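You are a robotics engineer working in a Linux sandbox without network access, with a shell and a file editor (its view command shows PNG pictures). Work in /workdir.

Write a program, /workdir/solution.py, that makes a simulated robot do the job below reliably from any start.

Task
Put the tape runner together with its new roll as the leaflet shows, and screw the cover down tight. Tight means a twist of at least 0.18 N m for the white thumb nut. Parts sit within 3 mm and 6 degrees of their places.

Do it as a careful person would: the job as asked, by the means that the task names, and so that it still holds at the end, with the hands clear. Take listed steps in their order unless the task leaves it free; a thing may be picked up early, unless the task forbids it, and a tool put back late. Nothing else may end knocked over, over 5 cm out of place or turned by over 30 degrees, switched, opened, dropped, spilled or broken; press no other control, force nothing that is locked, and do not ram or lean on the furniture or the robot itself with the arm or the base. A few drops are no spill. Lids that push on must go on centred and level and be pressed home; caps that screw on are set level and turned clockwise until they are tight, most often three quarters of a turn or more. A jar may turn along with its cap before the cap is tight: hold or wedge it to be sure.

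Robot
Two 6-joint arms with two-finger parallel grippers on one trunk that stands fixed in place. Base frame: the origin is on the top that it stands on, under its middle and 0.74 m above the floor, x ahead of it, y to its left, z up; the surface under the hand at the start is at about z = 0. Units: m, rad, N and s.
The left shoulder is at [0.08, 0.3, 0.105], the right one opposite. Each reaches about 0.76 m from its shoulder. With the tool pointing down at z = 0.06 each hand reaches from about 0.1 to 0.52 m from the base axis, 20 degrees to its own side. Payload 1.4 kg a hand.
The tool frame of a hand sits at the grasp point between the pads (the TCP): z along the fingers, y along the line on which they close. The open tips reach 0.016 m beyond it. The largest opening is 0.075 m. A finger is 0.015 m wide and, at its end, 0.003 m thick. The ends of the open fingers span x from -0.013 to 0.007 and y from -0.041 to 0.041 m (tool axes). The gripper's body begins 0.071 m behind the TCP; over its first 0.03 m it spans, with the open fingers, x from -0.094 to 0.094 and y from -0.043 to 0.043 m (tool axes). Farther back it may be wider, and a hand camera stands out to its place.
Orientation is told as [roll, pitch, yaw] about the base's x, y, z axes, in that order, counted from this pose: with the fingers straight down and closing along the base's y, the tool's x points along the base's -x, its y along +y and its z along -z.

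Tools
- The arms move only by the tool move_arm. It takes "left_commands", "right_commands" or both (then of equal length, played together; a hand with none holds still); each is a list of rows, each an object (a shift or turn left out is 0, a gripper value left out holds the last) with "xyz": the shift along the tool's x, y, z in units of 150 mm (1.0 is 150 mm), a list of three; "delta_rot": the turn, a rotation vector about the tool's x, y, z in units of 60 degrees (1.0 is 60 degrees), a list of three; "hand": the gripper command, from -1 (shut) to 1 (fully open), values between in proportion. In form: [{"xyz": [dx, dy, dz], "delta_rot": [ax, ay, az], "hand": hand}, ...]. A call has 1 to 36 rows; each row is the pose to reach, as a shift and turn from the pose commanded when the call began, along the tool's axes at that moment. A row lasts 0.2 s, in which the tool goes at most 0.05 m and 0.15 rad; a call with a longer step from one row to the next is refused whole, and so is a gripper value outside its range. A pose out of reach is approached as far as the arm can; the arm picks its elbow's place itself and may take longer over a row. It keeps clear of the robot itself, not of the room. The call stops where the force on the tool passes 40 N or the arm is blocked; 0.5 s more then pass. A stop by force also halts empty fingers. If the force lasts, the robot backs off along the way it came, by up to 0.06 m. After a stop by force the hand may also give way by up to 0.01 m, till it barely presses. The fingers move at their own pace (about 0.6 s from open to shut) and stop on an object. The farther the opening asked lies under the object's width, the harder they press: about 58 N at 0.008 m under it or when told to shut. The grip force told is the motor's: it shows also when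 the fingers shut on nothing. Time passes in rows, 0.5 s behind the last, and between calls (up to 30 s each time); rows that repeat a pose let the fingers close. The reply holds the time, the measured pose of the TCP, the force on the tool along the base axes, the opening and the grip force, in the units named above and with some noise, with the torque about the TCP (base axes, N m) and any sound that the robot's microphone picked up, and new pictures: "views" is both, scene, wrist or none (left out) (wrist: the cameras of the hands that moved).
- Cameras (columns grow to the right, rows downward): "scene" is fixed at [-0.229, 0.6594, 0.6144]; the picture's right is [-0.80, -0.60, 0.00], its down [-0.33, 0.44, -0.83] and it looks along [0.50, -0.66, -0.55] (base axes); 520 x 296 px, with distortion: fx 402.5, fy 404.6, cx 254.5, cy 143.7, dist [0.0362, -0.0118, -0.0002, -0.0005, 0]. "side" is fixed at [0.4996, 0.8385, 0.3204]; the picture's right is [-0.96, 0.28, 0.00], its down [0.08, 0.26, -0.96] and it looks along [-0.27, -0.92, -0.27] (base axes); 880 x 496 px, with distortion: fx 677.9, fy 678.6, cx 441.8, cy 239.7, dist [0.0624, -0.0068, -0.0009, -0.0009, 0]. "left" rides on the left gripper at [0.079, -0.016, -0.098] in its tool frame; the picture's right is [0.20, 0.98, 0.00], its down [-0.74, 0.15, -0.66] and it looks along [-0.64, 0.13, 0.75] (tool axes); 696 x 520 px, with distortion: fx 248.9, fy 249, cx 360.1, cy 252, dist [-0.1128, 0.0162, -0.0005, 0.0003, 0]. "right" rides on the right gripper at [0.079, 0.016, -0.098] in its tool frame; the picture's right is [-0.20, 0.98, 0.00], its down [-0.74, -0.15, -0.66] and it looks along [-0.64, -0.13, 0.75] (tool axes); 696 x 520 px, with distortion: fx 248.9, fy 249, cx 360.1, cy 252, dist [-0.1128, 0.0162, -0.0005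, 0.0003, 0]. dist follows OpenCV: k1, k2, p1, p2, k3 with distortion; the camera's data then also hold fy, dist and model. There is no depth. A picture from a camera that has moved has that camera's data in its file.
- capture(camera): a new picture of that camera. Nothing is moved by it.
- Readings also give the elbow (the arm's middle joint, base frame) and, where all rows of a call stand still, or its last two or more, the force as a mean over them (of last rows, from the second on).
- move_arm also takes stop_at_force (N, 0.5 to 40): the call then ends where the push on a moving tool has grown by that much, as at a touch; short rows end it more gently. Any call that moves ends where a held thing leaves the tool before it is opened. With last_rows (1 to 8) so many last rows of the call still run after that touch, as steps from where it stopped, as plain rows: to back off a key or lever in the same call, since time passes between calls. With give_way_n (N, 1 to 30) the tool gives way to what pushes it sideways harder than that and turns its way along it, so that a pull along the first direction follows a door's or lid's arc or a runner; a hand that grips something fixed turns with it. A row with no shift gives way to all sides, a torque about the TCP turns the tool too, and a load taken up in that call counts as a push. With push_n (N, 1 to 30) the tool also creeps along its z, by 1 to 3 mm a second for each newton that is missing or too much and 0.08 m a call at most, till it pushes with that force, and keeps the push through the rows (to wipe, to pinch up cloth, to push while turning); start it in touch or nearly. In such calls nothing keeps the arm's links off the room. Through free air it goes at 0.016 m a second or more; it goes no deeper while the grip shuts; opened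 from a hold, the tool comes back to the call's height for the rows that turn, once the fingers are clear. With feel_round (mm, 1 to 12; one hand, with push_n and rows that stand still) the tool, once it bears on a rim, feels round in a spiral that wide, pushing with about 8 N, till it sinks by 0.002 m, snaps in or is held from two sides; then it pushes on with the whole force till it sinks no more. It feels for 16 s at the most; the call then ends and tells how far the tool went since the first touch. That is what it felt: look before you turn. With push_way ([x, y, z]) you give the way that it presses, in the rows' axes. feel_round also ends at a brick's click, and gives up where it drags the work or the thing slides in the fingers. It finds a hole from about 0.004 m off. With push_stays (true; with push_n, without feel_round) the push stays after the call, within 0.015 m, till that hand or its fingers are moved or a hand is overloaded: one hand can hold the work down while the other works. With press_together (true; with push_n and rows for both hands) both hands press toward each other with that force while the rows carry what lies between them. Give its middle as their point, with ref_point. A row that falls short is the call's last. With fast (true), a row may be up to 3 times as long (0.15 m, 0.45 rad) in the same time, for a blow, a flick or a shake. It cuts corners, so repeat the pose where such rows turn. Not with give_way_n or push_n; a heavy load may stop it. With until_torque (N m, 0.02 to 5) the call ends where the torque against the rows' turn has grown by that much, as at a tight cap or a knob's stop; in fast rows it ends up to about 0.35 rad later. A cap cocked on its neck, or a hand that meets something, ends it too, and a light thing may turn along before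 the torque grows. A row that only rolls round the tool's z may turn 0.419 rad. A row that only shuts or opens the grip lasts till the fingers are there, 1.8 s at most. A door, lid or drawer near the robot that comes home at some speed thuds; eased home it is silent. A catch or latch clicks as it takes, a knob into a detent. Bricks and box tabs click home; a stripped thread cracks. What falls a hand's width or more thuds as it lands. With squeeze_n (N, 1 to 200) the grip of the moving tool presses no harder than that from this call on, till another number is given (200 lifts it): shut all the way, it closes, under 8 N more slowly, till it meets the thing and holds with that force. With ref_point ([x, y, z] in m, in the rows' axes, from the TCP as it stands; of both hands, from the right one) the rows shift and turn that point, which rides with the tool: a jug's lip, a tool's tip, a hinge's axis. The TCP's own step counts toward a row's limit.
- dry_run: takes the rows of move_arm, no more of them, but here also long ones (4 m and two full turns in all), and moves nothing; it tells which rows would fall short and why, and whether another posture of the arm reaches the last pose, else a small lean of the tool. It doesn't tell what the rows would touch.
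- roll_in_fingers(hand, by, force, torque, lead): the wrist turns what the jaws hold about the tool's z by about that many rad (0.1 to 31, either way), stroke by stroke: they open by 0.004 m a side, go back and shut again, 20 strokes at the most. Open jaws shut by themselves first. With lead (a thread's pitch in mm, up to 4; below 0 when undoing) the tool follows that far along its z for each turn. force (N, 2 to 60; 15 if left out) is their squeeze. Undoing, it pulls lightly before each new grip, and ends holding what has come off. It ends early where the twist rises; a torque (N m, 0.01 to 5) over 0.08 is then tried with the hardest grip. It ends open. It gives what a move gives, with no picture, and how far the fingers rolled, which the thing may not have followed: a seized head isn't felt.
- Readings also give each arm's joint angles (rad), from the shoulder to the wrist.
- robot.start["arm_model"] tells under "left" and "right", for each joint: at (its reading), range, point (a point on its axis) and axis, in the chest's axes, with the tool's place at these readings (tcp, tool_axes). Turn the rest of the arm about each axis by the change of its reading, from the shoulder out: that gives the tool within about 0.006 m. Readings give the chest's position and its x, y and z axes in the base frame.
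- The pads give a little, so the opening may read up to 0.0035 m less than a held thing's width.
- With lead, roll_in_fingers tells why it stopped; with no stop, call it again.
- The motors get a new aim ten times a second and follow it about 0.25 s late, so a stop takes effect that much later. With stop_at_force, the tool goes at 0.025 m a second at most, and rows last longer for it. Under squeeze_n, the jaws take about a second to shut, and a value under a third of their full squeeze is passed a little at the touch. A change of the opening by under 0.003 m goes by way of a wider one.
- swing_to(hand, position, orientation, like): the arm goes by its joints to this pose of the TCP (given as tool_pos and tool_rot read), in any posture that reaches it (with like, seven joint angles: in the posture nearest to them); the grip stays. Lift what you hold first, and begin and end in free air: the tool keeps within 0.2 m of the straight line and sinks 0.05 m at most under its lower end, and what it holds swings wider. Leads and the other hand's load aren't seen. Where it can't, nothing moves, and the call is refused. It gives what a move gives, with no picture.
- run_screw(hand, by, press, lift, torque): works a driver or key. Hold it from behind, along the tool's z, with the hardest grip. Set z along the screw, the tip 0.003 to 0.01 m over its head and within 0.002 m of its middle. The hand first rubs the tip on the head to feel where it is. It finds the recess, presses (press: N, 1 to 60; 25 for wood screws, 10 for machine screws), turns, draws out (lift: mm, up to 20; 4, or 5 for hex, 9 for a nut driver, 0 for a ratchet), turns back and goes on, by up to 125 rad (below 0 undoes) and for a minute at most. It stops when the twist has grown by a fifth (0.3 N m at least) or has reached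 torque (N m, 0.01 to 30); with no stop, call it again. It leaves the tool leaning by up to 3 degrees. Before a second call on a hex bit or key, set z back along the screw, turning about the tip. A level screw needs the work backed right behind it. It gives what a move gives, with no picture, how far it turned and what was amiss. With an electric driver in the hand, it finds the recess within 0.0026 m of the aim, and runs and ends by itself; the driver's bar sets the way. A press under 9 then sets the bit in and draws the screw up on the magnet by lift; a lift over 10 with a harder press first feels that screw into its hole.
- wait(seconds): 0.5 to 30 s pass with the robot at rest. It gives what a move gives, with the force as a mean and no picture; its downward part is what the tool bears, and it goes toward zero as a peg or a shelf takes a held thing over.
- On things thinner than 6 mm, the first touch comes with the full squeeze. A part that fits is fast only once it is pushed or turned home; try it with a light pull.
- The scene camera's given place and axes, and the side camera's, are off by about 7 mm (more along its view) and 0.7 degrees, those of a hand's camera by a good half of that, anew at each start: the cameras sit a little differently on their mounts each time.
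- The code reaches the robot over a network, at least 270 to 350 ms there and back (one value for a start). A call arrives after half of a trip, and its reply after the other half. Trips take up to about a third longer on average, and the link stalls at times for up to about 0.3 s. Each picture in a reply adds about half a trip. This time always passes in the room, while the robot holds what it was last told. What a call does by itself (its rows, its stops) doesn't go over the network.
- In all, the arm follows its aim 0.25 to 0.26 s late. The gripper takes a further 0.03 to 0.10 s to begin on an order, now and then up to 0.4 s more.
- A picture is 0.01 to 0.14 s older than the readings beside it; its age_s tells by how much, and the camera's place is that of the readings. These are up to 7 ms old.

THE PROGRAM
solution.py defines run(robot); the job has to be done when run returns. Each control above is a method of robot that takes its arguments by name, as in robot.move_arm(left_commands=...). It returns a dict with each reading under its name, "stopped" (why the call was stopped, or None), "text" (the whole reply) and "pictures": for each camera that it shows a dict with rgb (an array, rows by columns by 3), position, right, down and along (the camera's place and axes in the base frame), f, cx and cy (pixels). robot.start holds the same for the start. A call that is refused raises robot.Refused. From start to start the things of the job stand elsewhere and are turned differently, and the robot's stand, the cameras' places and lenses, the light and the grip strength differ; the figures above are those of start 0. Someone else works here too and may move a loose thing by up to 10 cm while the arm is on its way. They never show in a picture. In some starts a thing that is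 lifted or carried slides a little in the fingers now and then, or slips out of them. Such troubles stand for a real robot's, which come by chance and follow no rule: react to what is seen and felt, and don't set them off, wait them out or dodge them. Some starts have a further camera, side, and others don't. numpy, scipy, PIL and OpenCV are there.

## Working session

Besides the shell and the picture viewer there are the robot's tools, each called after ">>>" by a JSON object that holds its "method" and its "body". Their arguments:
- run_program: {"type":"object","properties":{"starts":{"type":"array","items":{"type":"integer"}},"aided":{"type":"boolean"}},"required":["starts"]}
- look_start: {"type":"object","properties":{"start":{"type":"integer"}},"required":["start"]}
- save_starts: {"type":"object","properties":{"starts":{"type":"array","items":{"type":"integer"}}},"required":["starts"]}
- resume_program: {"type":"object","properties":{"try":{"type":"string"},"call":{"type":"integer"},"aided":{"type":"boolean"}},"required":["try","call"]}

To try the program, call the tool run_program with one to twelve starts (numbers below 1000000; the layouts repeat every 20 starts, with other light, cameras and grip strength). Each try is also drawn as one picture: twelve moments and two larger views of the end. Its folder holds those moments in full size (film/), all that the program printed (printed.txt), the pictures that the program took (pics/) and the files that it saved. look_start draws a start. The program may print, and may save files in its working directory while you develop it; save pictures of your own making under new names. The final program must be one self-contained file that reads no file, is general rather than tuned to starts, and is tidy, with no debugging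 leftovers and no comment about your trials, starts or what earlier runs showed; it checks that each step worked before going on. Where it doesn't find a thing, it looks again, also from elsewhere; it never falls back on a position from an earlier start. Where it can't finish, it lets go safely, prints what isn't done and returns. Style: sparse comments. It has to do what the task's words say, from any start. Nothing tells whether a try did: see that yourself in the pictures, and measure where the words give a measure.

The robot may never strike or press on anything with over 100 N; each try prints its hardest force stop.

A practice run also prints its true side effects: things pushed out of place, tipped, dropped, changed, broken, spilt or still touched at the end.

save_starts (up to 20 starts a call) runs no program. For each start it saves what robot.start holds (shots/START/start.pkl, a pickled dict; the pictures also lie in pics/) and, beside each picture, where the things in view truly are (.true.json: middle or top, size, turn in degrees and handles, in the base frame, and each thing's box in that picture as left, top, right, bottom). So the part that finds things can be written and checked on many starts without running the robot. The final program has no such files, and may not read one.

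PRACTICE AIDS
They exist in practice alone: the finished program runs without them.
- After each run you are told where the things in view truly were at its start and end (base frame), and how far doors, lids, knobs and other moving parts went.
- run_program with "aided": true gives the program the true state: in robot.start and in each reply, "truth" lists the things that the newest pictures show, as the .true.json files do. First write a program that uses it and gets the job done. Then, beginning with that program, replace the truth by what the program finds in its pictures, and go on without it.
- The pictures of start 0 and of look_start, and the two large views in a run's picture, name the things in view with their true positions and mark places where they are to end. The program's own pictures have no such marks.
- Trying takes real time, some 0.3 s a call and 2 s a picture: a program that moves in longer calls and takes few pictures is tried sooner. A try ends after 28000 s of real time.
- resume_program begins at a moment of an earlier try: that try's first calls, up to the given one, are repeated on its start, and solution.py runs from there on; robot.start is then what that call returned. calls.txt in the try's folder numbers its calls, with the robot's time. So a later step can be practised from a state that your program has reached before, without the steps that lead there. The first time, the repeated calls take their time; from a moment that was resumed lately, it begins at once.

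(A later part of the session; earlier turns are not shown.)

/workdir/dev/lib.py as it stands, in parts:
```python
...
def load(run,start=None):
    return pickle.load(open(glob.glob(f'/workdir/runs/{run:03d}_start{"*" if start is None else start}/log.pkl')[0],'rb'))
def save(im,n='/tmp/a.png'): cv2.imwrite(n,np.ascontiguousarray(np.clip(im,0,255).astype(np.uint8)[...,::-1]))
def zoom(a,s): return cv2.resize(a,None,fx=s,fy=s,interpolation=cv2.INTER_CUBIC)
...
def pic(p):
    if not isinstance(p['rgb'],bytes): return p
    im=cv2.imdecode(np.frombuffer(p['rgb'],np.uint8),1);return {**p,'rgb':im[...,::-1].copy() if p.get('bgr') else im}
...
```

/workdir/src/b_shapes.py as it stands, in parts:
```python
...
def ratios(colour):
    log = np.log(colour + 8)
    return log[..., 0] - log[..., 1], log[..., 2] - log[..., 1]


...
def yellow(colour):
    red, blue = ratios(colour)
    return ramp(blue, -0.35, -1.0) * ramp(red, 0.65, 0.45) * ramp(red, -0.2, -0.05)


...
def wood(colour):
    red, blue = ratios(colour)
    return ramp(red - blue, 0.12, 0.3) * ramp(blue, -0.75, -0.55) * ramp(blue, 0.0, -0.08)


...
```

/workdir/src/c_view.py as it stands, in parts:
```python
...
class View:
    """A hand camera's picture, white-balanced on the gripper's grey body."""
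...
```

```bash
cd /workdir; cat src/i_job.py src/z_run.py; cat dev/build.sh dev/rec.py dev/lib.py dev/ed.py dev/t_survey.py
```

```text
# ---------------------------------------------------------------- the job

# In the leaflet's order: the pin that a part goes on, the height of its seat, and
# the heights of its foot at which it meets something that guides it (mm).
SEATS = {"small wheel": ("drive", 5.2, [26.4]), "large wheel": ("post", 5.2, [48.5]),
         "spool": ("drive", 9.2, [30.2]), "tape roll": ("post", 9.2, [48.5, 30.2]),
         "guide roller": ("guide", 4.6, [26.4]), "nose roller": ("nose", 4.6, [26.4]),
         "cover": ("post", 5.2, [20.5, 9]), "thumb nut": ("post", 41.4, [48.5])}
THREAD = 5.5 * MM
TIGHT = 0.28


class Assembler(Handler):
    def __init__(self, robot):
        super().__init__(robot)
        self.parts = [next(t for t in self.things if t.name == name) for name in SEATS]
        self.fitted, self.misses, self.tight = 0, 0, False

    @property
    def base(self):
        """What shows of the runner."""
        return self.cover if self.case.parent is self.cover else self.case

    def seat(self, part):
        pin, height, _ = SEATS[part.name]
        return self.case.pose @ shift(*np.array([*PINS[pin][:2], height]) * MM)

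    def mouths(self, part):
        """How far over its seat a part meets its guides."""
        return (np.array(SEATS[part.name][2]) - SEATS[part.name][1]) * MM

    def rise(self, part):
        return max(self.mouths(part)[0] + 0.008, 0.033 * (part is self.cover))

    def seating(self, part):
        return [(0, lambda G: self.seat(part) if slant(G) < 27 * DEG else None)]

    def misfit(self, part):
        """Where a part is, seen from its seat, leaving out the spin of a round one."""
        T = inv(self.seat(part)) @ part.pose
        return frame(between(UP, T[:3, 2]), T[:3, 3]) if part.shape.round else T

    def seated(self, part):
        error = untwist(self.misfit(part))
        most = (3.5 * MM, 1.9 * MM, 3 * DEG) if part is self.cover else (2.5 * MM, 2.5 * MM, 6 * DEG)
        return norm(error[:2]) < most[0] and -8 * MM < error[2] < most[1] and norm(error[3:]) < most[2]

    def over_seat(self, hand, height, offset=(0, 0)):
        part, seat = hand.load, self.seat(hand.load)
        return self.holding(hand, seat @ shift(*offset, height) @ inv(self.misfit(part)) @ inv(seat) @ part.pose)

    def sight(self, hand, base):
        """Measures a held part against what it goes on, as far as that shows."""
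        seen = self.study(hand, self.picture(hand), [hand.load, base])
        for thing in {hand.load, base} - seen - {None}:
            thing.stale = True
            raise Setback(f"the {thing.name} is not in sight")

    def nudge(self, hand, height, offset=(0, 0), step=0.004):
        self.glide(hand, self.over_seat(hand, height, offset), step, rest=2)
        self.sight(hand, None if hand.load is self.cover else self.base)

    def line_up(self, hand, height):
        ends = np.array([PINS["post"], PINS["nose"]]) * MM * [hand.load is self.cover, 0, 0]
        for tries in range(4):
            T = self.misfit(hand.load)
            if (norm((apply(T, ends) - ends)[:, :2], axis=1).max() < (0.8 + 0.15 * tries) * MM
                    and T[2, 3] < height + 4 * MM and tilt(T) < 1.5 * DEG):
                return
            self.nudge(hand, height)

    def thread(self, hand):
        """Lowers a part onto its pin, feeling a little to the sides where it does not go."""
        part = hand.load
        for mouth in self.mouths(part):
            depth = max(mouth - 7 * MM, -MM)
            for offset in [(0, 0), (0, 0), *ring(1.2 * MM, sides=5)[[0, 2, 4, 1, 3]]]:
                self.line_up(hand, mouth + 3 * MM)
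                self.nudge(hand, depth, offset, 0.002)
                if self.misfit(part)[2, 3] < (mouth + max(depth, 0)) / 2:
                    break
                self.nudge(hand, mouth + 4 * MM)
            else:
                raise Setback(f"the {part.name} does not go on")
        self.glide(hand, self.over_seat(hand, -0.5 * MM), 0.002, rest=2)

    def present(self, hand, target):
        """Brings a held part over its seat. The cover stops beside it first, to see the case."""
        part = hand.load
        goal = self.holding(hand, lifted(target, self.rise(part)))
        if part is self.cover:
            asides = filter(hand.reaches, [shift(*offset, 0.018) @ goal for offset in ring(0.075, sides=12)])
            self.travel(hand, max(asides, key=lambda T: self.share(hand, self.case, T), default=goal))
            self.sight(hand, self.case)
            goal = self.over_seat(hand, self.rise(part))
        self.travel(hand, goal)
        self.sight(hand, None if part is self.cover else self.base)
        if norm(self.misfit(part)[:2, 3]) > 0.012:
            raise Setback("the runner has moved")

    def fit_part(self, hand):
        """Puts a held part on. Returns whether there was a way."""
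        part = hand.load
        self.locate(self.base)
        _, target = self.placing(hand, part, inv(part.local), self.seating(part), self.rise(part))
        if target is None:
            return False
        self.present(hand, target)
        self.thread(hand)
        self.release(hand, doubt([0.7 * MM, 0.7 * MM, 2 * MM], [0.03, 0.03, 0.01]))
        self.withdraw(hand)
        self.study(hand, self.picture(hand), [part, self.base])
        return True

    def clear(self, point, possible, but=None):
        """Picks up the neighbour of a point without which a step is possible, or else the nearest."""
        near = [t for t in self.loose(but) if t is not self.base and norm(t.middle - point) < 0.13 + t.shape.radius]
        near.sort(key=lambda thing: norm(thing.middle - point) - thing.shape.radius)
        for thing in near[::-1]:
            thing.known = False
            near.insert(0, thing) if possible() else None
            thing.known = True
        for thing in near:
            self.reserved = self.outlines([thing])
            if self.take(thing, partial(self.spots, thing)):
                return
        raise Setback("there is no way to get on")

    def free_sites(self):
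        return [(cost, lambda G, T=T: T) for cost, T, blockers in self.sites() if not blockers][:60]

    def take_case(self):
        sites = self.sites()
        if sites and sites[0][2]:
            self.case.local, lying = sites[0][1], self.case.local
            self.reserved, self.case.local = self.outlines([self.case]), lying
            if any(self.take(thing, partial(self.spots, thing)) for thing in sites[0][2]):
                return
        if not self.take(self.case, self.free_sites):
            self.clear(self.case.middle, lambda: self.plan(self.case, self.free_sites, 0.02)[1])

    def take_part(self, part):
        """Picks up a part for its seat, or to lay it handier, or picks up what is in the way."""
        def room():
            return any(self.placing(hand, part, grasp(part.shape, yaw, pitch), self.seating(part),
                                    self.rise(part))[1] is not None
                       for pitch, yaw, hand in product((0, -16 * DEG), (0, np.pi), self.hands))

        if self.take(part, partial(self.seating, part), self.rise(part)):
            return
        if not room():
            self.clear(self.seat(part)[:3, 3], room, part)
        elif not self.take(part, partial(self.spots, part)):
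            self.clear(part.middle, lambda: any(self.pickups(hand, part) for hand in self.hands), part)

    def strokes(self):
        """The hand for the nut, and its grasps along the longest clockwise stroke."""
        best, centre = (0, None, []), shift(*self.nut.pose[:3, 3])
        for pitch, hand in product((0, -8, -16, -24), self.hands):
            obstacles, cloud = self.obstacles(hand, self.nut, others=False), hand_cloud(gape(self.nut.shape))
            radial, run = heading(self.nut.middle - hand.arm.waist), []
            for yaw in radial + np.arange(75, -76, -7.5) * DEG:
                G = grasp(self.nut.shape, yaw, pitch * DEG, 1.5 * MM)
                cost = self.access(hand, obstacles, cloud, centre @ G, -0.012)
                run = run + [(cost, G)] if cost < np.inf else []
                merit = len(run) > 6 and len(run) / (1 - pitch / 8) - np.mean([cost for cost, _ in run])
                if merit > best[0]:
                    best = merit, hand, [G for _, G in run[:len(run) - (len(run) - 1) % 4]]
        if best[1] is None:
            raise Setback("the thumb nut is out of reach")
        return best[1:]

    def grip_nut(self, hand, G):
        """Takes hold of the nut on its post. Returns the frame about whose z it turns."""
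        for _ in range(2):
            if not self.look(hand, self.nut, self.cover) and self.nut.stale:
                raise Setback("the thumb nut is not in sight")
            goal = shift(*self.nut.pose[:3, 3]) @ G
            near = distance(hand.pose, goal) < 5 * MM
            hand.settle(goal, MM, 2)
            if near:
                break
        hand.grip(0)
        if abs(hand.opening - self.nut.shape.width + MM) > 3 * MM:
            self.leave_nut(hand)
            raise Setback("the thumb nut is not gripped squarely")
        return shift(*self.nut.pose[:2, 3], (hand.pose @ inv(G))[2, 3])

    def leave_nut(self, hand):
        hand.follow([hand.pose], pressing=True)
        hand.grip(gape(self.nut.shape))
        self.cover.loosen(doubt([1.5 * MM, 1.5 * MM, 0], [0, 0, 0.04]))
        self.nut.loosen(doubt([0.2 * MM, 0.2 * MM, 0.6 * MM], [0.01, 0.01, 0]))
        self.nut.stale = self.cover.stale = True

    def snug(self, hand, axis, grasps, running):
        """Turns on in small steps, pressing the runner down. Returns whether the twist got tight."""
        for k, G in enumerate(grasps[:9]):
            if not hand.follow([lifted(axis, -(7 + k / 2) * MM) @ G], rest=3, pressing=True):
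                return False
            if k and hand.torque[2] - running > TIGHT:
                print(f"The thumb nut takes {hand.torque[2] - running:.2f} N m more than in running down.")
                return True
        return False

    def nut_down(self):
        return self.misfit(self.nut)[2, 3] < 2.2 * MM - THREAD

    def tighten(self):
        """Runs the nut down stroke by stroke, pressing so that the runner does not turn along."""
        self.locate(self.cover)
        hand, grasps = self.strokes()
        running, seized = [0.06], self.nut_down()
        self.travel(hand, shift(*self.nut.pose[:3, 3]) @ grasps[0] @ shift(z=-0.02), gape(self.nut.shape))
        for _ in range(11 * 48 // (len(grasps) - 1)):
            axis = self.grip_nut(hand, grasps[0])
            if seized and self.nut_down():
                self.tight, seized = self.snug(hand, axis, grasps, np.median(running)), False
            else:
                hand.follow([lifted(axis, -4 * MM) @ G for G in grasps[:1] + grasps], until_torque=0.25)
                seized = hand.stopped or hand.torque[2] - np.median(running) > 0.12
                running += [hand.torque[2]] * (not seized)
            self.leave_nut(hand)
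            if self.tight:
                break
            done = np.argmin([distance(hand.pose, axis @ G) for G in grasps])
            self.move(hand, [axis @ G for G in grasps[done::-1]], rest=2)
        self.withdraw(hand)
        self.tight &= self.look(hand, self.nut, self.cover) and self.nut_down()
        if not self.tight:
            raise Setback("the thumb nut is not seen to be down and tight")

    def step(self):
        """Does the next thing that the job needs."""
        hand = next((hand for hand in self.hands if hand.load), None)
        part = self.parts[self.fitted] if self.fitted < len(self.parts) else None
        if not hand:
            self.misses = 0
            self.locate(self.base)
        sited = self.fitted > 0 or self.case.parent is None and self.siting(self.case.pose) < 2
        if hand:
            self.misses += 1
            if not (hand.load is part and sited and self.misses < 4 and self.fit_part(hand)
                    or hand.load is self.case and self.put_down(hand, self.free_sites())
                    or self.put_down(hand, self.spots(hand.load))):
                raise Setback(f"there is no place for the {hand.load.name}")
            self.reserved = []
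        elif not sited:
            self.take_case()
        elif part:
            self.locate(part)
            if not self.seated(part):
                return self.take_part(part)
            self.case.attach(part) if part is self.cover else part.attach(self.case)
            self.fitted += 1
        else:
            self.tighten()

    def stand_clear(self):
        for hand in self.hands:
            if hand.load and not self.put_down(hand, self.spots(hand.load)):
                continue
            self.park(hand)


def run(robot):
    job = Assembler(robot)
    job.survey()
    setbacks = 0
    for _ in range(70):
        try:
            job.step()
        except (Setback, robot.Refused) as setback:
            print(f"Setback: {setback}.")
            setbacks += 1
            job.recover()
        if job.tight or setbacks > 6:
            break
    job.stand_clear()
    if job.tight:
        print("The tape runner is put together and its cover is screwed down tight.")
    else:
        left = [part.name for part in job.parts[job.fitted:]]
        print("Not done:", ", ".join(left + ["tightening the thumb nut"]))
#!/bin/bash
# build.sh            -> final ; build.sh dev [extra.py] -> with recorder
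cd /workdir
if [ -z "$1" ]; then cat src/[a-z]_*.py > solution.py; else shift; cat src/[a-z]_*.py "$@" dev/rec.py > solution.py; fi
python -m py_compile solution.py && wc -l solution.py


# ---- dev recorder
import pickle as _pickle, traceback as _tb, time as _time, sys as _sys
np.set_printoptions(precision=1,suppress=True,linewidth=200)
def _dump(sc):
    names={id(x):x.name for x in sc.things+[sc.board]};names.update({id(h):h.side for h in sc.hands});names[id(None)]=None
    return dict(cov=sc.filter.covariance.astype(np.float64).copy(),
        hands=[dict(offsets=h.offsets,play=h.play,base=h.base,q=h.q,aim=h.aim,mount=h.mount,load=names[id(h.load)],reply={k:v for k,v in h.reply.items() if k not in('pictures','truth','text')}) for h in sc.hands],
        things=[dict(parent=names[id(t.parent)],local=t.local,known=t.known,resting=t.resting,stale=t.stale) for t in sc.things+[sc.board]],
        extra={k:v for k,v in vars(sc).items() if isinstance(v,(bool,int,float,np.bool_,np.ndarray)) or k=='reserved'})
def _restore(sc,d):
    by={x.name:x for x in sc.things+[sc.board]};by.update({h.side:h for h in sc.hands});by[None]=None
    for h,s in zip(sc.hands,d['hands']):
        h.read(s['reply']);h.offsets,h.play,h.base,h.q,h.mount,h.load=s['offsets'],s['play'],s['base'],s['q'],s['mount'],by[s['load']];h.nudge(np.zeros(18));h.aim=s.get('aim',h.reading)
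    for t,s in zip(sc.things+[sc.board],d['things']):
        t.parent,t.local,t.known,t.resting=by[s['parent']],s['local'],s['known'],s['resting'];t.stale=s.get('stale',False)
    sc.filter.covariance=d['cov'].copy();vars(sc).update(d['extra'])
class _Rec:
    def __init__(s, robot):
        s._r=robot; s.start=robot.start; s.Refused=robot.Refused; s.log=[('start',{},s._strip(robot.start))]; s.n=0; s.states={}; s.sc=None
    def _strip(s, r):
        r=dict(r)
        if r.get('pictures'):
            r['pictures']={k:{**p,'rgb':cv2.imencode('.jpg',p['rgb'][...,::-1],[cv2.IMWRITE_JPEG_QUALITY,98,cv2.IMWRITE_JPEG_SAMPLING_FACTOR,cv2.IMWRITE_JPEG_SAMPLING_FACTOR_444])[1].tobytes(),'bgr':1} for k,p in r['pictures'].items() if k in('left','right')}
        return r
    def __getattr__(s, name):
        if name.startswith('_'): raise AttributeError(name)
        f=getattr(s._r,name)
        def call(**kw):
            r=f(**kw); s.n+=1; s.log.append((name,kw,s._strip(r)))
            if name=='capture' and s.sc: s.states[s.n]=_dump(s.sc)
            if name!='move_arm' and name!='capture': print('   ',s.n,name,kw,r['text'][:300].replace('\n',' '))
            return r
        return call
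def _fmt(a):
    if isinstance(a,Thing): return a.name
    if isinstance(a,Hand): return a.side
    if isinstance(a,float): return '%.4f'%a
    if isinstance(a,np.ndarray) and a.shape==(4,4): return str((a[:3,3]*1000).round())
    if isinstance(a,(bool,int,str)) or a is None: return str(a)
    if isinstance(a,tuple): return '('+','.join(map(_fmt,a))+')'
    return '.'
def _trace(cls,name,state=False):
    if not hasattr(cls,name): return
    f=getattr(cls,name)
    def g(self,*a,**k):
        REC.sc=self
        if state: REC.states[('at',REC.n)]=_dump(self)
        print(f'#{REC.n} {name}',*map(_fmt,a));return f(self,*a,**k)
    setattr(cls,name,g)
def _install():
    for n in 'survey take pick put_down release line_up hold take_case take_part clear recover snug stand_clear'.split(): _trace(Assembler,n)
    for n in 'fit_part present tighten step'.split(): _trace(Assembler,n,True)
    follow,accept,track,detect,transfer,grip=Hand.follow,Scene.accept,Scene.track,Scene.detect,Planner.transfer,Hand.grip
    def _follow(h,poses,*a,**k):
        r=follow(h,poses,*a,**k);e=poses[-1][:3,3]-h.pose[:3,3]
        m=''
        if h.load and h.load.name in SEATS and norm(REC.sc.misfit(h.load)[:2,3])<.02: x=untwist(REC.sc.misfit(h.load));m=f'misfit {x[:3]*1000} {x[3:]/DEG}'
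        print(f'   {REC.n} mv {h.side[0]} n{len(poses)} at {(h.pose[:3,3]*1000).round()} short {e*1000} {rotvec(poses[-1][:3,:3]@h.pose[:3,:3].T)/DEG} F{h.force} T{h.torque[2]:.2f} w{h.opening*1000:.1f} {(h.stopped or "")[:110]} {h.reply.get("sound") or ""} {m}');return r
    def _grip(h,*a,**k):
        grip(h,*a,**k);print(f'   {REC.n} grip {a} -> {h.opening*1000:.1f} F{h.force} {h.stopped or ""}')
    def _accept(s,h,t,fit):
        s._last=fit;accept(s,h,t,fit)
    def _track(s,h,v,t,wanted):
        b=inv(h.pose)@t.pose;s._last=None;r=track(s,h,v,t,wanted)
        if wanted:
            f=s._last or s.measure(h,v,t);a=inv(h.pose)@t.pose;m=''
            if t.name in SEATS and s.case.known and norm(s.misfit(t)[:2,3])<.02: x=untwist(s.misfit(t));m=f'misfit {x[:3]*1000} {x[3:]/DEG}'
            print(f'   {REC.n} see {t.name} {r} q{f.quality:.2f} sc{f.score:.2f} sh{f.share:.2f} su{f.surprise:.0f} d{(a[:3,3]-b[:3,3])*1000} {rotvec(a[:3,:3]@b[:3,:3].T)/DEG} tilt{tilt(t.pose)/DEG:.1f}{"r"*t.resting} {m}')
        return r
    def _detect(s,h,v,t,*a,**k):
        r=detect(s,h,v,t,*a,**k)
        if r: print(f'   {REC.n} detect {t.name} {(t.middle*1000).round()} tilt{tilt(t.pose)/DEG:.1f}{"r"*t.resting}')
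        return r
    def _transfer(s,t,*a,**k):
        t0=_time.process_time();r=transfer(s,t,*a,**k)
        if r[1]:
            P,Q=t.pose@r[2],r[3]@r[2]
            print(f'   plan {t.name} cost{r[0]:.1f} {r[1].side} pitch {np.arcsin(P[2,0])/DEG:.0f}->{np.arcsin(Q[2,0])/DEG:.0f} yaw {heading(-P[:2,0])/DEG:.0f}->{heading(-Q[:2,0])/DEG:.0f} to {_fmt(r[3])} {_time.process_time()-t0:.1f}s')
        else: print('   plan',t.name,'none')
        return r
    Hand.follow,Scene.accept,Scene.track,Scene.detect,Planner.transfer,Hand.grip=_follow,_accept,_track,_detect,_transfer,_grip
def _pic(p):
    if not isinstance(p['rgb'],bytes): return p
    im=cv2.imdecode(np.frombuffer(p['rgb'],np.uint8),1);return {**p,'rgb':im[...,::-1].copy() if p.get('bgr') else im}
def resumed(robot,folder,call):
    log=_pickle.load(open(f'/workdir/runs/{folder}/log.pkl','rb'));states=_pickle.load(open(f'/workdir/runs/{folder}/states.pkl','rb'))
    now=robot.start;st=dict(log[0][2]);st['pictures']={k:_pic(p) for k,p in st['pictures'].items()}
    robot.start=st;robot.log=log[:1]+[None]*call;robot.n=call
    sc=Assembler(robot)
    for h in sc.hands: h.lens=View(st['pictures'][h.side])
    _restore(sc,states[('at',call)] if ('at',call) in states else states[call]);robot.sc=sc
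    return sc
class _Tee:
    def __init__(s): s.lines=[]
    def write(s,x): s.lines.append(x)
    def flush(s): pass
_run=run
def run(robot):
    global REC
    REC=rec=_Rec(robot); t=_time.process_time();_install();out=_sys.stdout;_sys.stdout=tee=_Tee()
    try: _run(rec)
    except Exception: _tb.print_exc(file=_sys.stdout)
    _sys.stdout=out;text=''.join(tee.lines);open('trace.txt','w').write(text)
    print('\n'.join(l[:160] for l in text.split('\n') if l and l[0] not in '# ')[-900:])
    print('calls',rec.n,'pics',sum(1 for l in rec.log if l and l[0]=='capture'),'cpu',round(_time.process_time()-t))
    _pickle.dump(rec.log,open('log.pkl','wb'));_pickle.dump(rec.states,open('states.pkl','wb'))
import glob,pickle,os
for _f in sorted(glob.glob('/workdir/src/[a-y]_*.py')): exec(compile(open(_f).read(),_f,'exec'))
def load(run,start=None):
    return pickle.load(open(glob.glob(f'/workdir/runs/{run:03d}_start{"*" if start is None else start}/log.pkl')[0],'rb'))
def save(im,n='/tmp/a.png'): cv2.imwrite(n,np.ascontiguousarray(np.clip(im,0,255).astype(np.uint8)[...,::-1]))
def zoom(a,s): return cv2.resize(a,None,fx=s,fy=s,interpolation=cv2.INTER_CUBIC)
def tile(ims,n):
    h=max(i.shape[0] for i in ims);w=max(i.shape[1] for i in ims)
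    ims=[np.pad(i,((0,h-i.shape[0]),(0,w-i.shape[1]),(0,0))) for i in ims]
    while len(ims)%n: ims.append(ims[0]*0)
    return np.vstack([np.hstack(ims[i:i+n]) for i in range(0,len(ims),n)])
def crop(v,traces,size=300,label='',pad=8,raw=False):
    p=np.vstack([t.uv for t in traces]);c=(p.min(0)+p.max(0))/2;r=(p.max(0)-p.min(0)).max()/2+pad;s=size/2/r
    M=np.array([[-s,0,size/2+s*c[0]],[0,-s,size/2+s*c[1]]])
    im=np.clip(cv2.warpAffine(v.image,M,(size,size),flags=cv2.INTER_CUBIC),0,255).astype(np.uint8)
    for t in [] if raw else traces:
        off,w=v.find_edges(t.uv,t.normal,1.5,t.rule)
        for u,o,ww in zip(t.uv,off,w):
            cv2.circle(im,tuple(((M@np.r_[u,1])*16).astype(int)),16,((0,255,0) if t.telling else (0,255,255)) if ww>0 and abs(o)<.6 else (255,0,0),-1,cv2.LINE_AA,4)
    cv2.putText(im,label,(2,12),0,.42,(0,0,0),3);cv2.putText(im,label,(2,12),0,.42,(255,255,255));return im
def pic(p):
    if not isinstance(p['rgb'],bytes): return p
    im=cv2.imdecode(np.frombuffer(p['rgb'],np.uint8),1);return {**p,'rgb':im[...,::-1].copy() if p.get('bgr') else im}
class Stub:
    def __init__(s,start): s.start=start
NAMES={'cover':'runner cover','case':'runner case','large wheel':'large','small wheel':'small','tape roll':'new tape','spool':'red','guide roller':'green','nose roller':'black','thumb nut':'nut','board':'board'}
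def tru(truth,name):
    t=[x for x in truth if NAMES[name] in x['name']];return t[0] if t else None
def overlay(sc,hand,view,things=None,s=1):
    im=np.clip(zoom(view.image,s),0,255).astype(np.uint8)
    for t in things or [sc.board]+sc.things:
        if not t.known: continue
        for tr in trace_shape(view,inv(hand.pose@hand.mount)@t.pose,t.shape,sc.blockers(hand,t))[0]:
            off,w=view.find_edges(tr.uv,tr.normal,1.5,tr.rule)
            for u,o,ww in zip(tr.uv,off,w):
                cv2.circle(im,tuple((((u+.5)*s-.5)*16).astype(int)),12,((0,255,0) if tr.telling else (0,255,255)) if ww>0 and abs(o)<.8 else (255,0,0),-1,cv2.LINE_AA,4)
    return np.ascontiguousarray(im[::-1,::-1])
_rec=open('/workdir/dev/rec.py').read()
exec(_rec[:_rec.index('class _Rec')])
class Run:
    def __init__(s,run,start=None):
        s.dir=os.path.dirname(glob.glob(f'/workdir/runs/{run:03d}_start{"*" if start is None else start}/log.pkl')[0])
        s.log=pickle.load(open(s.dir+'/log.pkl','rb'));s.states=pickle.load(open(s.dir+'/states.pkl','rb'))
        st=s.log[0][2];s.sc=Assembler(Stub(st))
        for h in s.sc.hands: h.lens=View(pic(st['pictures'][h.side]))
    def at(s,n):
        "state just before picture n is studied"
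        _restore(s.sc,s.states[n]);side=s.log[n][1]['camera']
        return s.sc,s.sc.hands[side=='right'],View(pic(s.log[n][2]['pictures'][side]))
    def thing(s,name): return next(t for t in s.sc.things+[s.sc.board] if t.name.startswith(name))
    def show(s,n,name,size=400,pad=25,raw=False):
        sc,h,v=s.at(n);t=s.thing(name);f=sc.measure(h,v,t)
        tr=trace_shape(v,f.T,t.shape,sc.blockers(h,t))[0]
        if not tr: tr=trace_shape(v,f.T,t.shape,[])[0]
        return crop(v,tr,size,f'{n} q{f.quality:.2f} sc{f.score:.2f} sh{f.share:.2f} n{f.count}',pad,raw)
restore=_restore
def edit(f,*pairs):
    s=open('/workdir/src/'+f).read()
    for a,b in zip(pairs[::2],pairs[1::2]):
        assert a in s,(f,a)
        s=s.replace(a,b)
    open('/workdir/src/'+f,'w').write(s)
def between(f,a,b,new):
    s=open('/workdir/src/'+f).read();i=s.index(a);j=s.index(b,i) if b else len(s)
    open('/workdir/src/'+f,'w').write(s[:i]+new+s[j:])
from lib import *
import sys,json,time
np.set_printoptions(precision=1,suppress=True,linewidth=200)
def one(s,verbose=False,use=(0,2)):
    l=load(7,s);st=dict(l[0][2]);sc=Scene(Stub(st));shots=[];t0=time.time()
    T=json.load(open(f'/workdir/shots/{s%20}/pics/000_scene.true.json'))['things']
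    for k,h in enumerate(sc.hands):
        v=View(pic(st['pictures'][h.side]));h.calibrate(v)
        own=[(h,l[1+6*k+2*i][2],View(pic(l[2+6*k+2*i][2]['pictures'][h.side]))) for i in use]
        shots+=own[:1]+[(h,st,v)]+own[1:]
    ok=sc.find_board(shots);ims=[]
    sc.hands[1].read(st)
    for h,r,v in shots:
        h.read(r);seen=sc.study(h,v,seek=True)
        if verbose: ims.append(overlay(sc,h,v));print([t.name for t in seen])
    d={t.name:t.middle-tru(T,t.name)['centre'] for t in sc.things+[sc.board] if t.known}
    m=np.median(list(d.values()),0);m[2]=0
    print(s,ok,'%.0fs'%(time.time()-t0),(m*1000)[:2],'|'.join(f"{t.name[:5]} "+(f"{norm(d[t.name][:2]-m[:2])*1000:.0f},{d[t.name][2]*1000:.0f} t{tilt(t.pose)/DEG:.0f}/{tru(T,t.name)['tilt']}{'r'*t.resting}" if t.known else '---') for t in sc.things+[sc.board]))
    if verbose: save(tile(ims,3))
if len(sys.argv)>1: one(int(sys.argv[1]),True)
else:
    for s in (24,29,35,31,34,27,28,21,36,33,20,26): one(s)
```

```bash
cd /workdir/dev; export OMP_NUM_THREADS=1; time python t_survey.py
```

```text
24 True 8s [-1.9  0.1] cover 1,-1 t0/0r|case 1,-1 t0/0r|large 1,-0 t0/0r|small 1,-0 t0/0r|tape  2,-1 t12/12|spool 2,-1 t0/0r|guide 0,-0 t0/0r|nose  2,-0 t90/90r|thumb 2,0 t49/50|board 0,-0 t0/0rTraceback (most recent call last):
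  File "/workdir/dev/t_survey.py", line 22, in <module>
    for s in (24,29,35,31,34,27,28,21,36,33,20,26): one(s)
                                                    ~~~^^^
  File "/workdir/dev/t_survey.py", line 18, in one
    print(s,ok,'%.0fs'%(time.time()-t0),(m*1000)[:2],'|'.join(f"{t.name[:5]} "+(f"{norm(d[t.name][:2]-m[:2])*1000:.0f},{d[t.name][2]*1000:.0f} t{tilt(t.pose)/DEG:.0f}/{tru(T,t.name)['tilt']}{'r'*t.resting}" if t.known else '---') for t in sc.things+[sc.board]))
                                                     ~~~~~~~~^^^^^^^^^^^^^^^^^^^^^^^^^^^^^^^^^^^^^^^^^^^^^^^^^^^^^^^^^^^^^^^^^^^^^^^^^^^^^^^^^^^^^^^^^^^^^^^^^^^^^^^^^^^^^^^^^^^^^^^^^^^^^^^^^^^^^^^^^^^^^^^^^^^^^^^^^^^^^^^^^^^^^^^^^^^^^^^^^^^^^^^^^^^^^^^^^^^^^^^
  File "/workdir/dev/t_survey.py", line 18, in <genexpr>
    print(s,ok,'%.0fs'%(time.time()-t0),(m*1000)[:2],'|'.join(f"{t.name[:5]} "+(f"{norm(d[t.name][:2]-m[:2])*1000:.0f},{d[t.name][2]*1000:.0f} t{tilt(t.pose)/DEG:.0f}/{tru(T,t.name)['tilt']}{'r'*t.resting}" if t.known else '---') for t in sc.things+[sc.board]))
                                                                                                                                                                                               ~~~^~~~~~~~~~
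TypeError: can't multiply sequence by non-int of type 'numpy.bool'

real	0m20.107s
user	0m19.273s
sys	0m0.296s
```

```bash
cd /workdir/dev; export OMP_NUM_THREADS=1; sed -i "s/'r'\*t.resting/'r'*bool(t.resting)/" t_survey.py; sed -i 's/"r"\*t.resting/"r"*bool(t.resting)/g' rec.py; time python t_survey.py
```

```text
24 True 9s [-1.9  0.1] cover 1,-1 t0/0r|case 1,-1 t0/0r|large 1,-0 t0/0r|small 1,-0 t0/0r|tape  2,-1 t12/12|spool 2,-1 t0/0r|guide 0,-0 t0/0r|nose  2,-0 t90/90r|thumb 2,0 t49/50|board 0,-0 t0/0r
29 True 11s [ 2.1 -4.7] cover 1,-1 t0/0r|case 1,-0 t2/0|large 1,-0 t0/0r|small 0,-0 t0/0r|tape  1,-0 t0/0r|spool 0,-1 t0/0r|guide 1,-0 t0/0r|nose  0,0 t0/0r|thumb 3,0 t25/38|board 0,0 t0/0r
35 True 13s [-2.7 -0.9] cover 2,-0 t0/0r|case 1,-0 t8/8|large 4,-1 t0/0r|small 1,-0 t0/0r|tape  0,-1 t0/0r|spool 2,-1 t0/0r|guide 0,-0 t0/0r|nose  2,0 t90/90r|thumb 3,-3 t36/38|board 1,-0 t0/0r
31 True 9s [0.3 3.6] cover 3,-0 t0/0r|case 2,-0 t0/0r|large 2,-1 t0/0r|small ---|tape  1,-1 t0/0r|spool 4,-1 t0/0r|guide 1,-0 t0/0r|nose  4,-0 t90/90r|thumb 4,0 t0/0r|board 1,-0 t0/0r
34 True 11s [-5.2 -3.3] cover 1,-0 t0/0r|case 2,-0 t1/0|large 1,-0 t0/0r|small 1,-0 t0/0r|tape  3,-0 t0/0r|spool 1,-1 t0/0r|guide 1,-0 t90/90r|nose  0,-0 t0/0r|thumb 2,0 t0/0r|board 1,0 t0/0r
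27 True 10s [-0.7  3. ] cover 3,-1 t0/0r|case 2,-1 t0/0r|large 7,-0 t8/8|small 7,1 t19/18|tape  5,-1 t0/0r|spool 8,1 t22/22|guide 3,-0 t0/0r|nose  350,7 t90/0r|thumb 6,0 t0/0r|board 1,-0 t0/0r
28 True 8s [ 5.5 -3.8] cover 1,-1 t5/5|case 1,-1 t6/5|large 1,-0 t14/14|small 0,-0 t0/0r|tape  1,-1 t0/0r|spool 1,-1 t0/0r|guide 1,-0 t0/0r|nose  1,-0 t0/0r|thumb 1,-0 t0/0r|board 0,-0 t0/0r
21 True 6s [ 6.  -2.4] cover 2,-0 t0/0r|case 2,-3 t7/9|large 2,-0 t0/0r|small 1,-0 t0/0r|tape  1,-1 t0/0r|spool 1,-1 t0/0r|guide 1,0 t0/0r|nose  0,-0 t0/0r|thumb 3,-0 t0/0r|board 0,-0 t0/0r
36 True 9s [-1.4 -1.3] cover 1,-0 t0/0r|case 1,-1 t4/4|large 1,0 t12/11|small 1,-0 t0/0r|tape  1,-1 t0/0r|spool 1,-1 t0/0r|guide 1,-0 t0/0r|nose  1,0 t0/0r|thumb 1,-0 t0/0r|board 0,0 t0/0r
33 True 10s [-0.2 -3.9] cover 5,-0 t0/0r|case 2,-1 t0/0r|large 5,-0 t0/0r|small 5,-1 t0/0r|tape  4,-0 t12/12|spool 7,-1 t0/0r|guide 3,0 t0/0r|nose  2,-0 t0/0r|thumb 2,0 t0/0r|board 1,-0 t0/0r
20 True 12s [-1.5 -0.8] cover 1,-1 t0/0r|case 0,-1 t0/0r|large 1,-0 t0/0r|small 1,-0 t0/0r|tape  1,-1 t0/0r|spool 1,-1 t0/0r|guide 1,-0 t0/0r|nose  0,-0 t0/0r|thumb 0,-0 t0/0r|board 1,0 t0/0r
26 True 12s [ 2.5 -4.7] cover 3,-0 t0/0r|case 1,-1 t4/4|large 2,-0 t0/0r|small 2,-0 t0/0r|tape  2,-0 t0/0r|spool 1,-1 t0/0r|guide 1,-0 t0/0r|nose  0,-0 t0/0r|thumb 1,-0 t0/0r|board 1,-0 t0/0r
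real	2m2.930s
user	2m1.577s
sys	0m0.287s
```

```bash
cd /workdir/dev; export OMP_NUM_THREADS=1; python t_survey.py 31; cp /tmp/a.png /tmp/b.png; python t_survey.py 27; cd ..; dev/build.sh dev
```

```text
['cover', 'nose roller', 'guide roller', 'tape roll', 'thumb nut', 'large wheel', 'case']
['cover', 'guide roller', 'tape roll', 'large wheel', 'spool']
['nose roller', 'guide roller', 'tape roll', 'thumb nut', 'large wheel', 'case', 'spool']
['case', 'cover', 'thumb nut', 'nose roller']
['cover']
['tape roll', 'nose roller', 'thumb nut']
31 True 10s [0.3 3.6] cover 3,-0 t0/0r|case 2,-0 t0/0r|large 2,-1 t0/0r|small ---|tape  1,-1 t0/0r|spool 4,-1 t0/0r|guide 1,-0 t0/0r|nose  4,-0 t90/90r|thumb 4,0 t0/0r|board 1,-0 t0/0r
['cover', 'guide roller', 'tape roll', 'thumb nut', 'large wheel', 'case']
['tape roll', 'cover', 'large wheel']
['small wheel', 'guide roller', 'tape roll', 'large wheel', 'case', 'spool']
['small wheel', 'cover', 'guide roller', 'case', 'spool']
['cover', 'guide roller', 'nose roller']
['case', 'thumb nut']
27 True 13s [-0.7  3. ] cover 3,-1 t0/0r|case 2,-1 t0/0r|large 7,-0 t8/8|small 7,1 t19/18|tape  5,-1 t0/0r|spool 8,1 t22/22|guide 3,-0 t0/0r|nose  350,7 t90/0r|thumb 6,0 t0/0r|board 1,-0 t0/0r
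2117 solution.py
```

View /tmp/a.png

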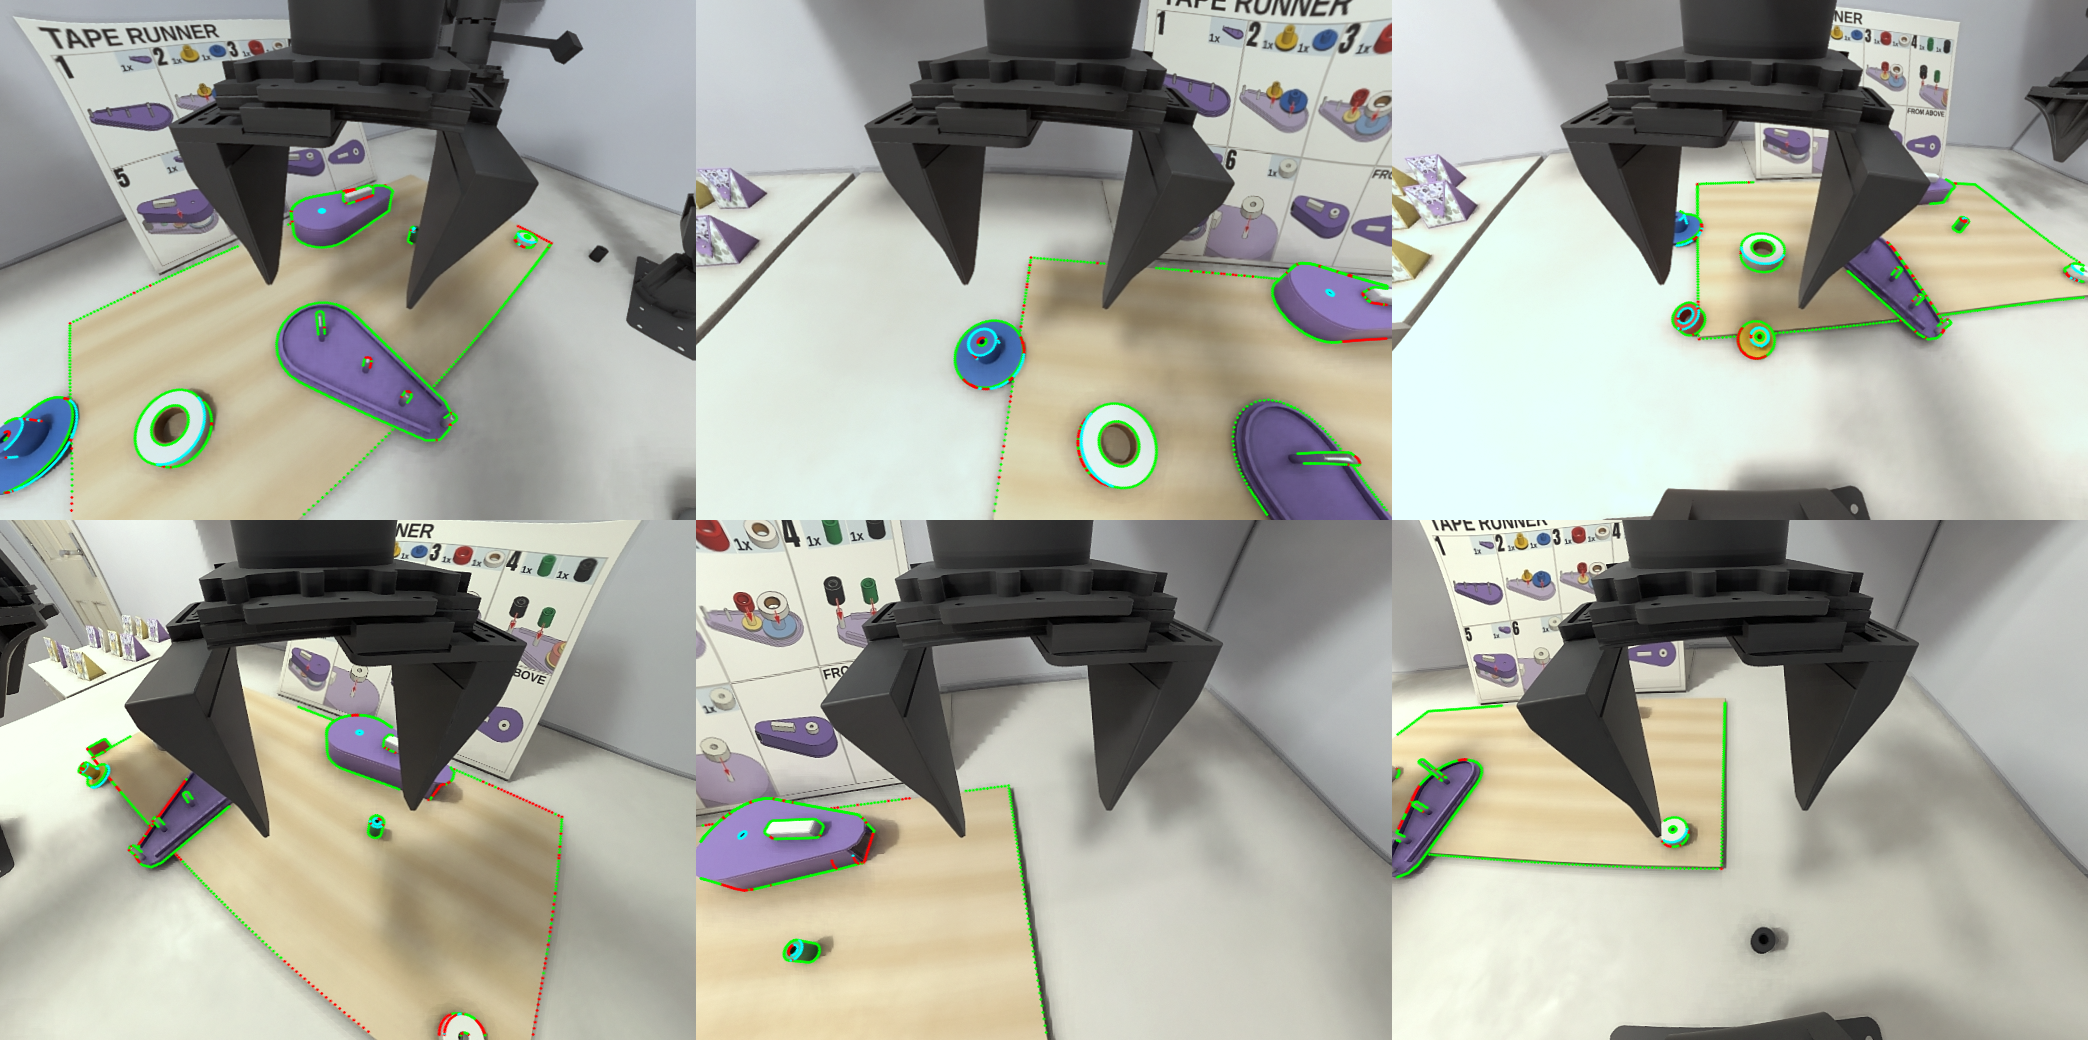

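View /tmp/b.png

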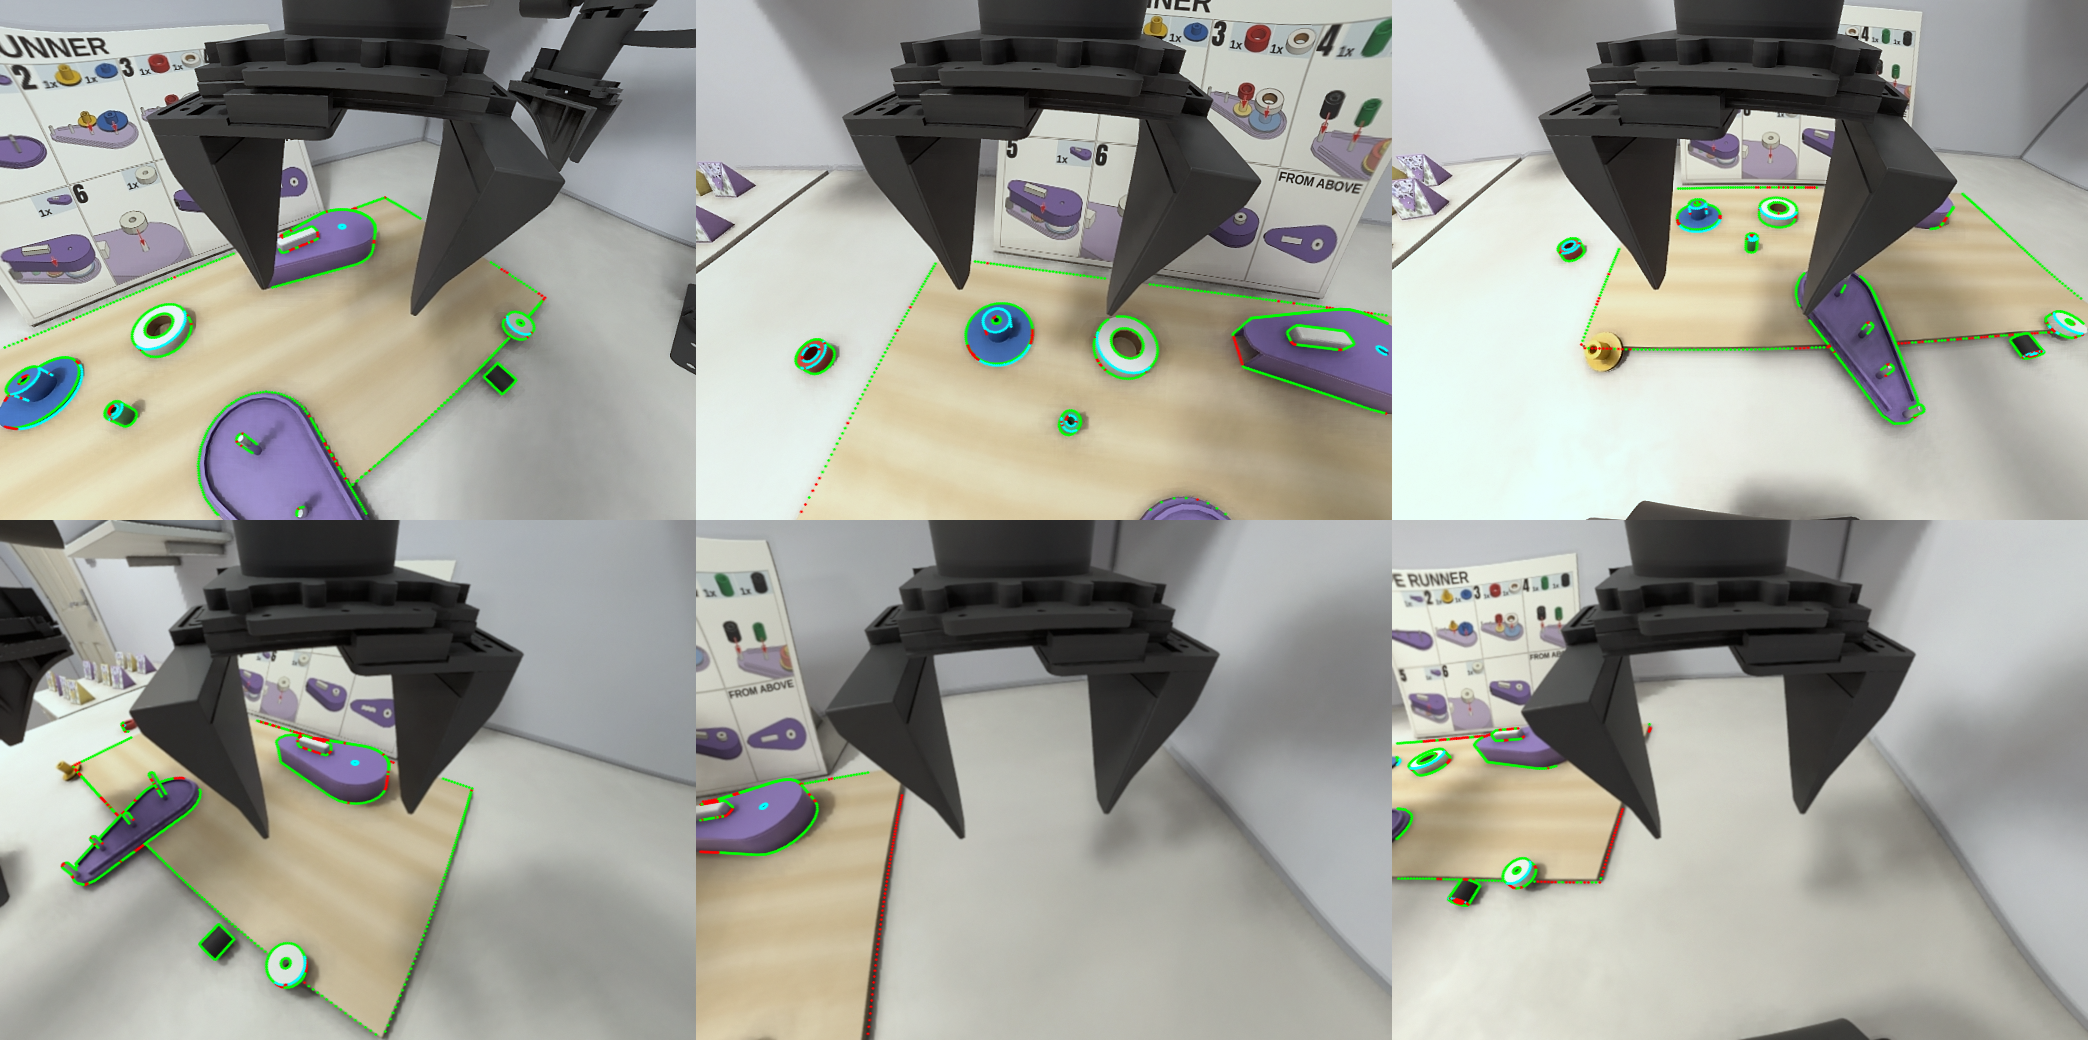

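```bash
cd /workdir/dev; export OMP_NUM_THREADS=1; cat > /tmp/c.py <<'E'
import sys;sys.path.insert(0,'/workdir/dev')
from lib import *
np.set_printoptions(precision=2,suppress=True,linewidth=200)
l=load(7,31);v=View(pic(l[6][2]['pictures']['left']))
im=v.image[::-1,::-1]
c=im[325:380,185:240]
save(zoom(c,12))
for p in [(362,215),(360,205),(345,215),(350,200),(335,205),(330,230),(375,215)]:
    print(p,im[p],np.array(ratios(im[p])),yellow(im[p]),wood(im[p]))
E
python /tmp/c.py
```

```text
(362, 215) [146.53 117.65  51.2 ] [ 0.21 -0.75] 0.61931086 0.0
(360, 205) [231.32 201.54 113.07] [ 0.13 -0.55] 0.30544928 1.0
(345, 215) [138.24 103.33  21.33] [ 0.27 -1.33] 1.0 0.0
(350, 200) [74.65 42.97  0.  ] [ 0.48 -1.85] 0.8329731 0.0
(335, 205) [235.01 223.03 142.94] [ 0.05 -0.43] 0.11638775 1.0
(330, 230) [223.95 204.61 163.21] [ 0.09 -0.22] 0.0 1.0
(375, 215) [217.5  214.84 203.74] [ 0.01 -0.05] 0.0 0.0
```

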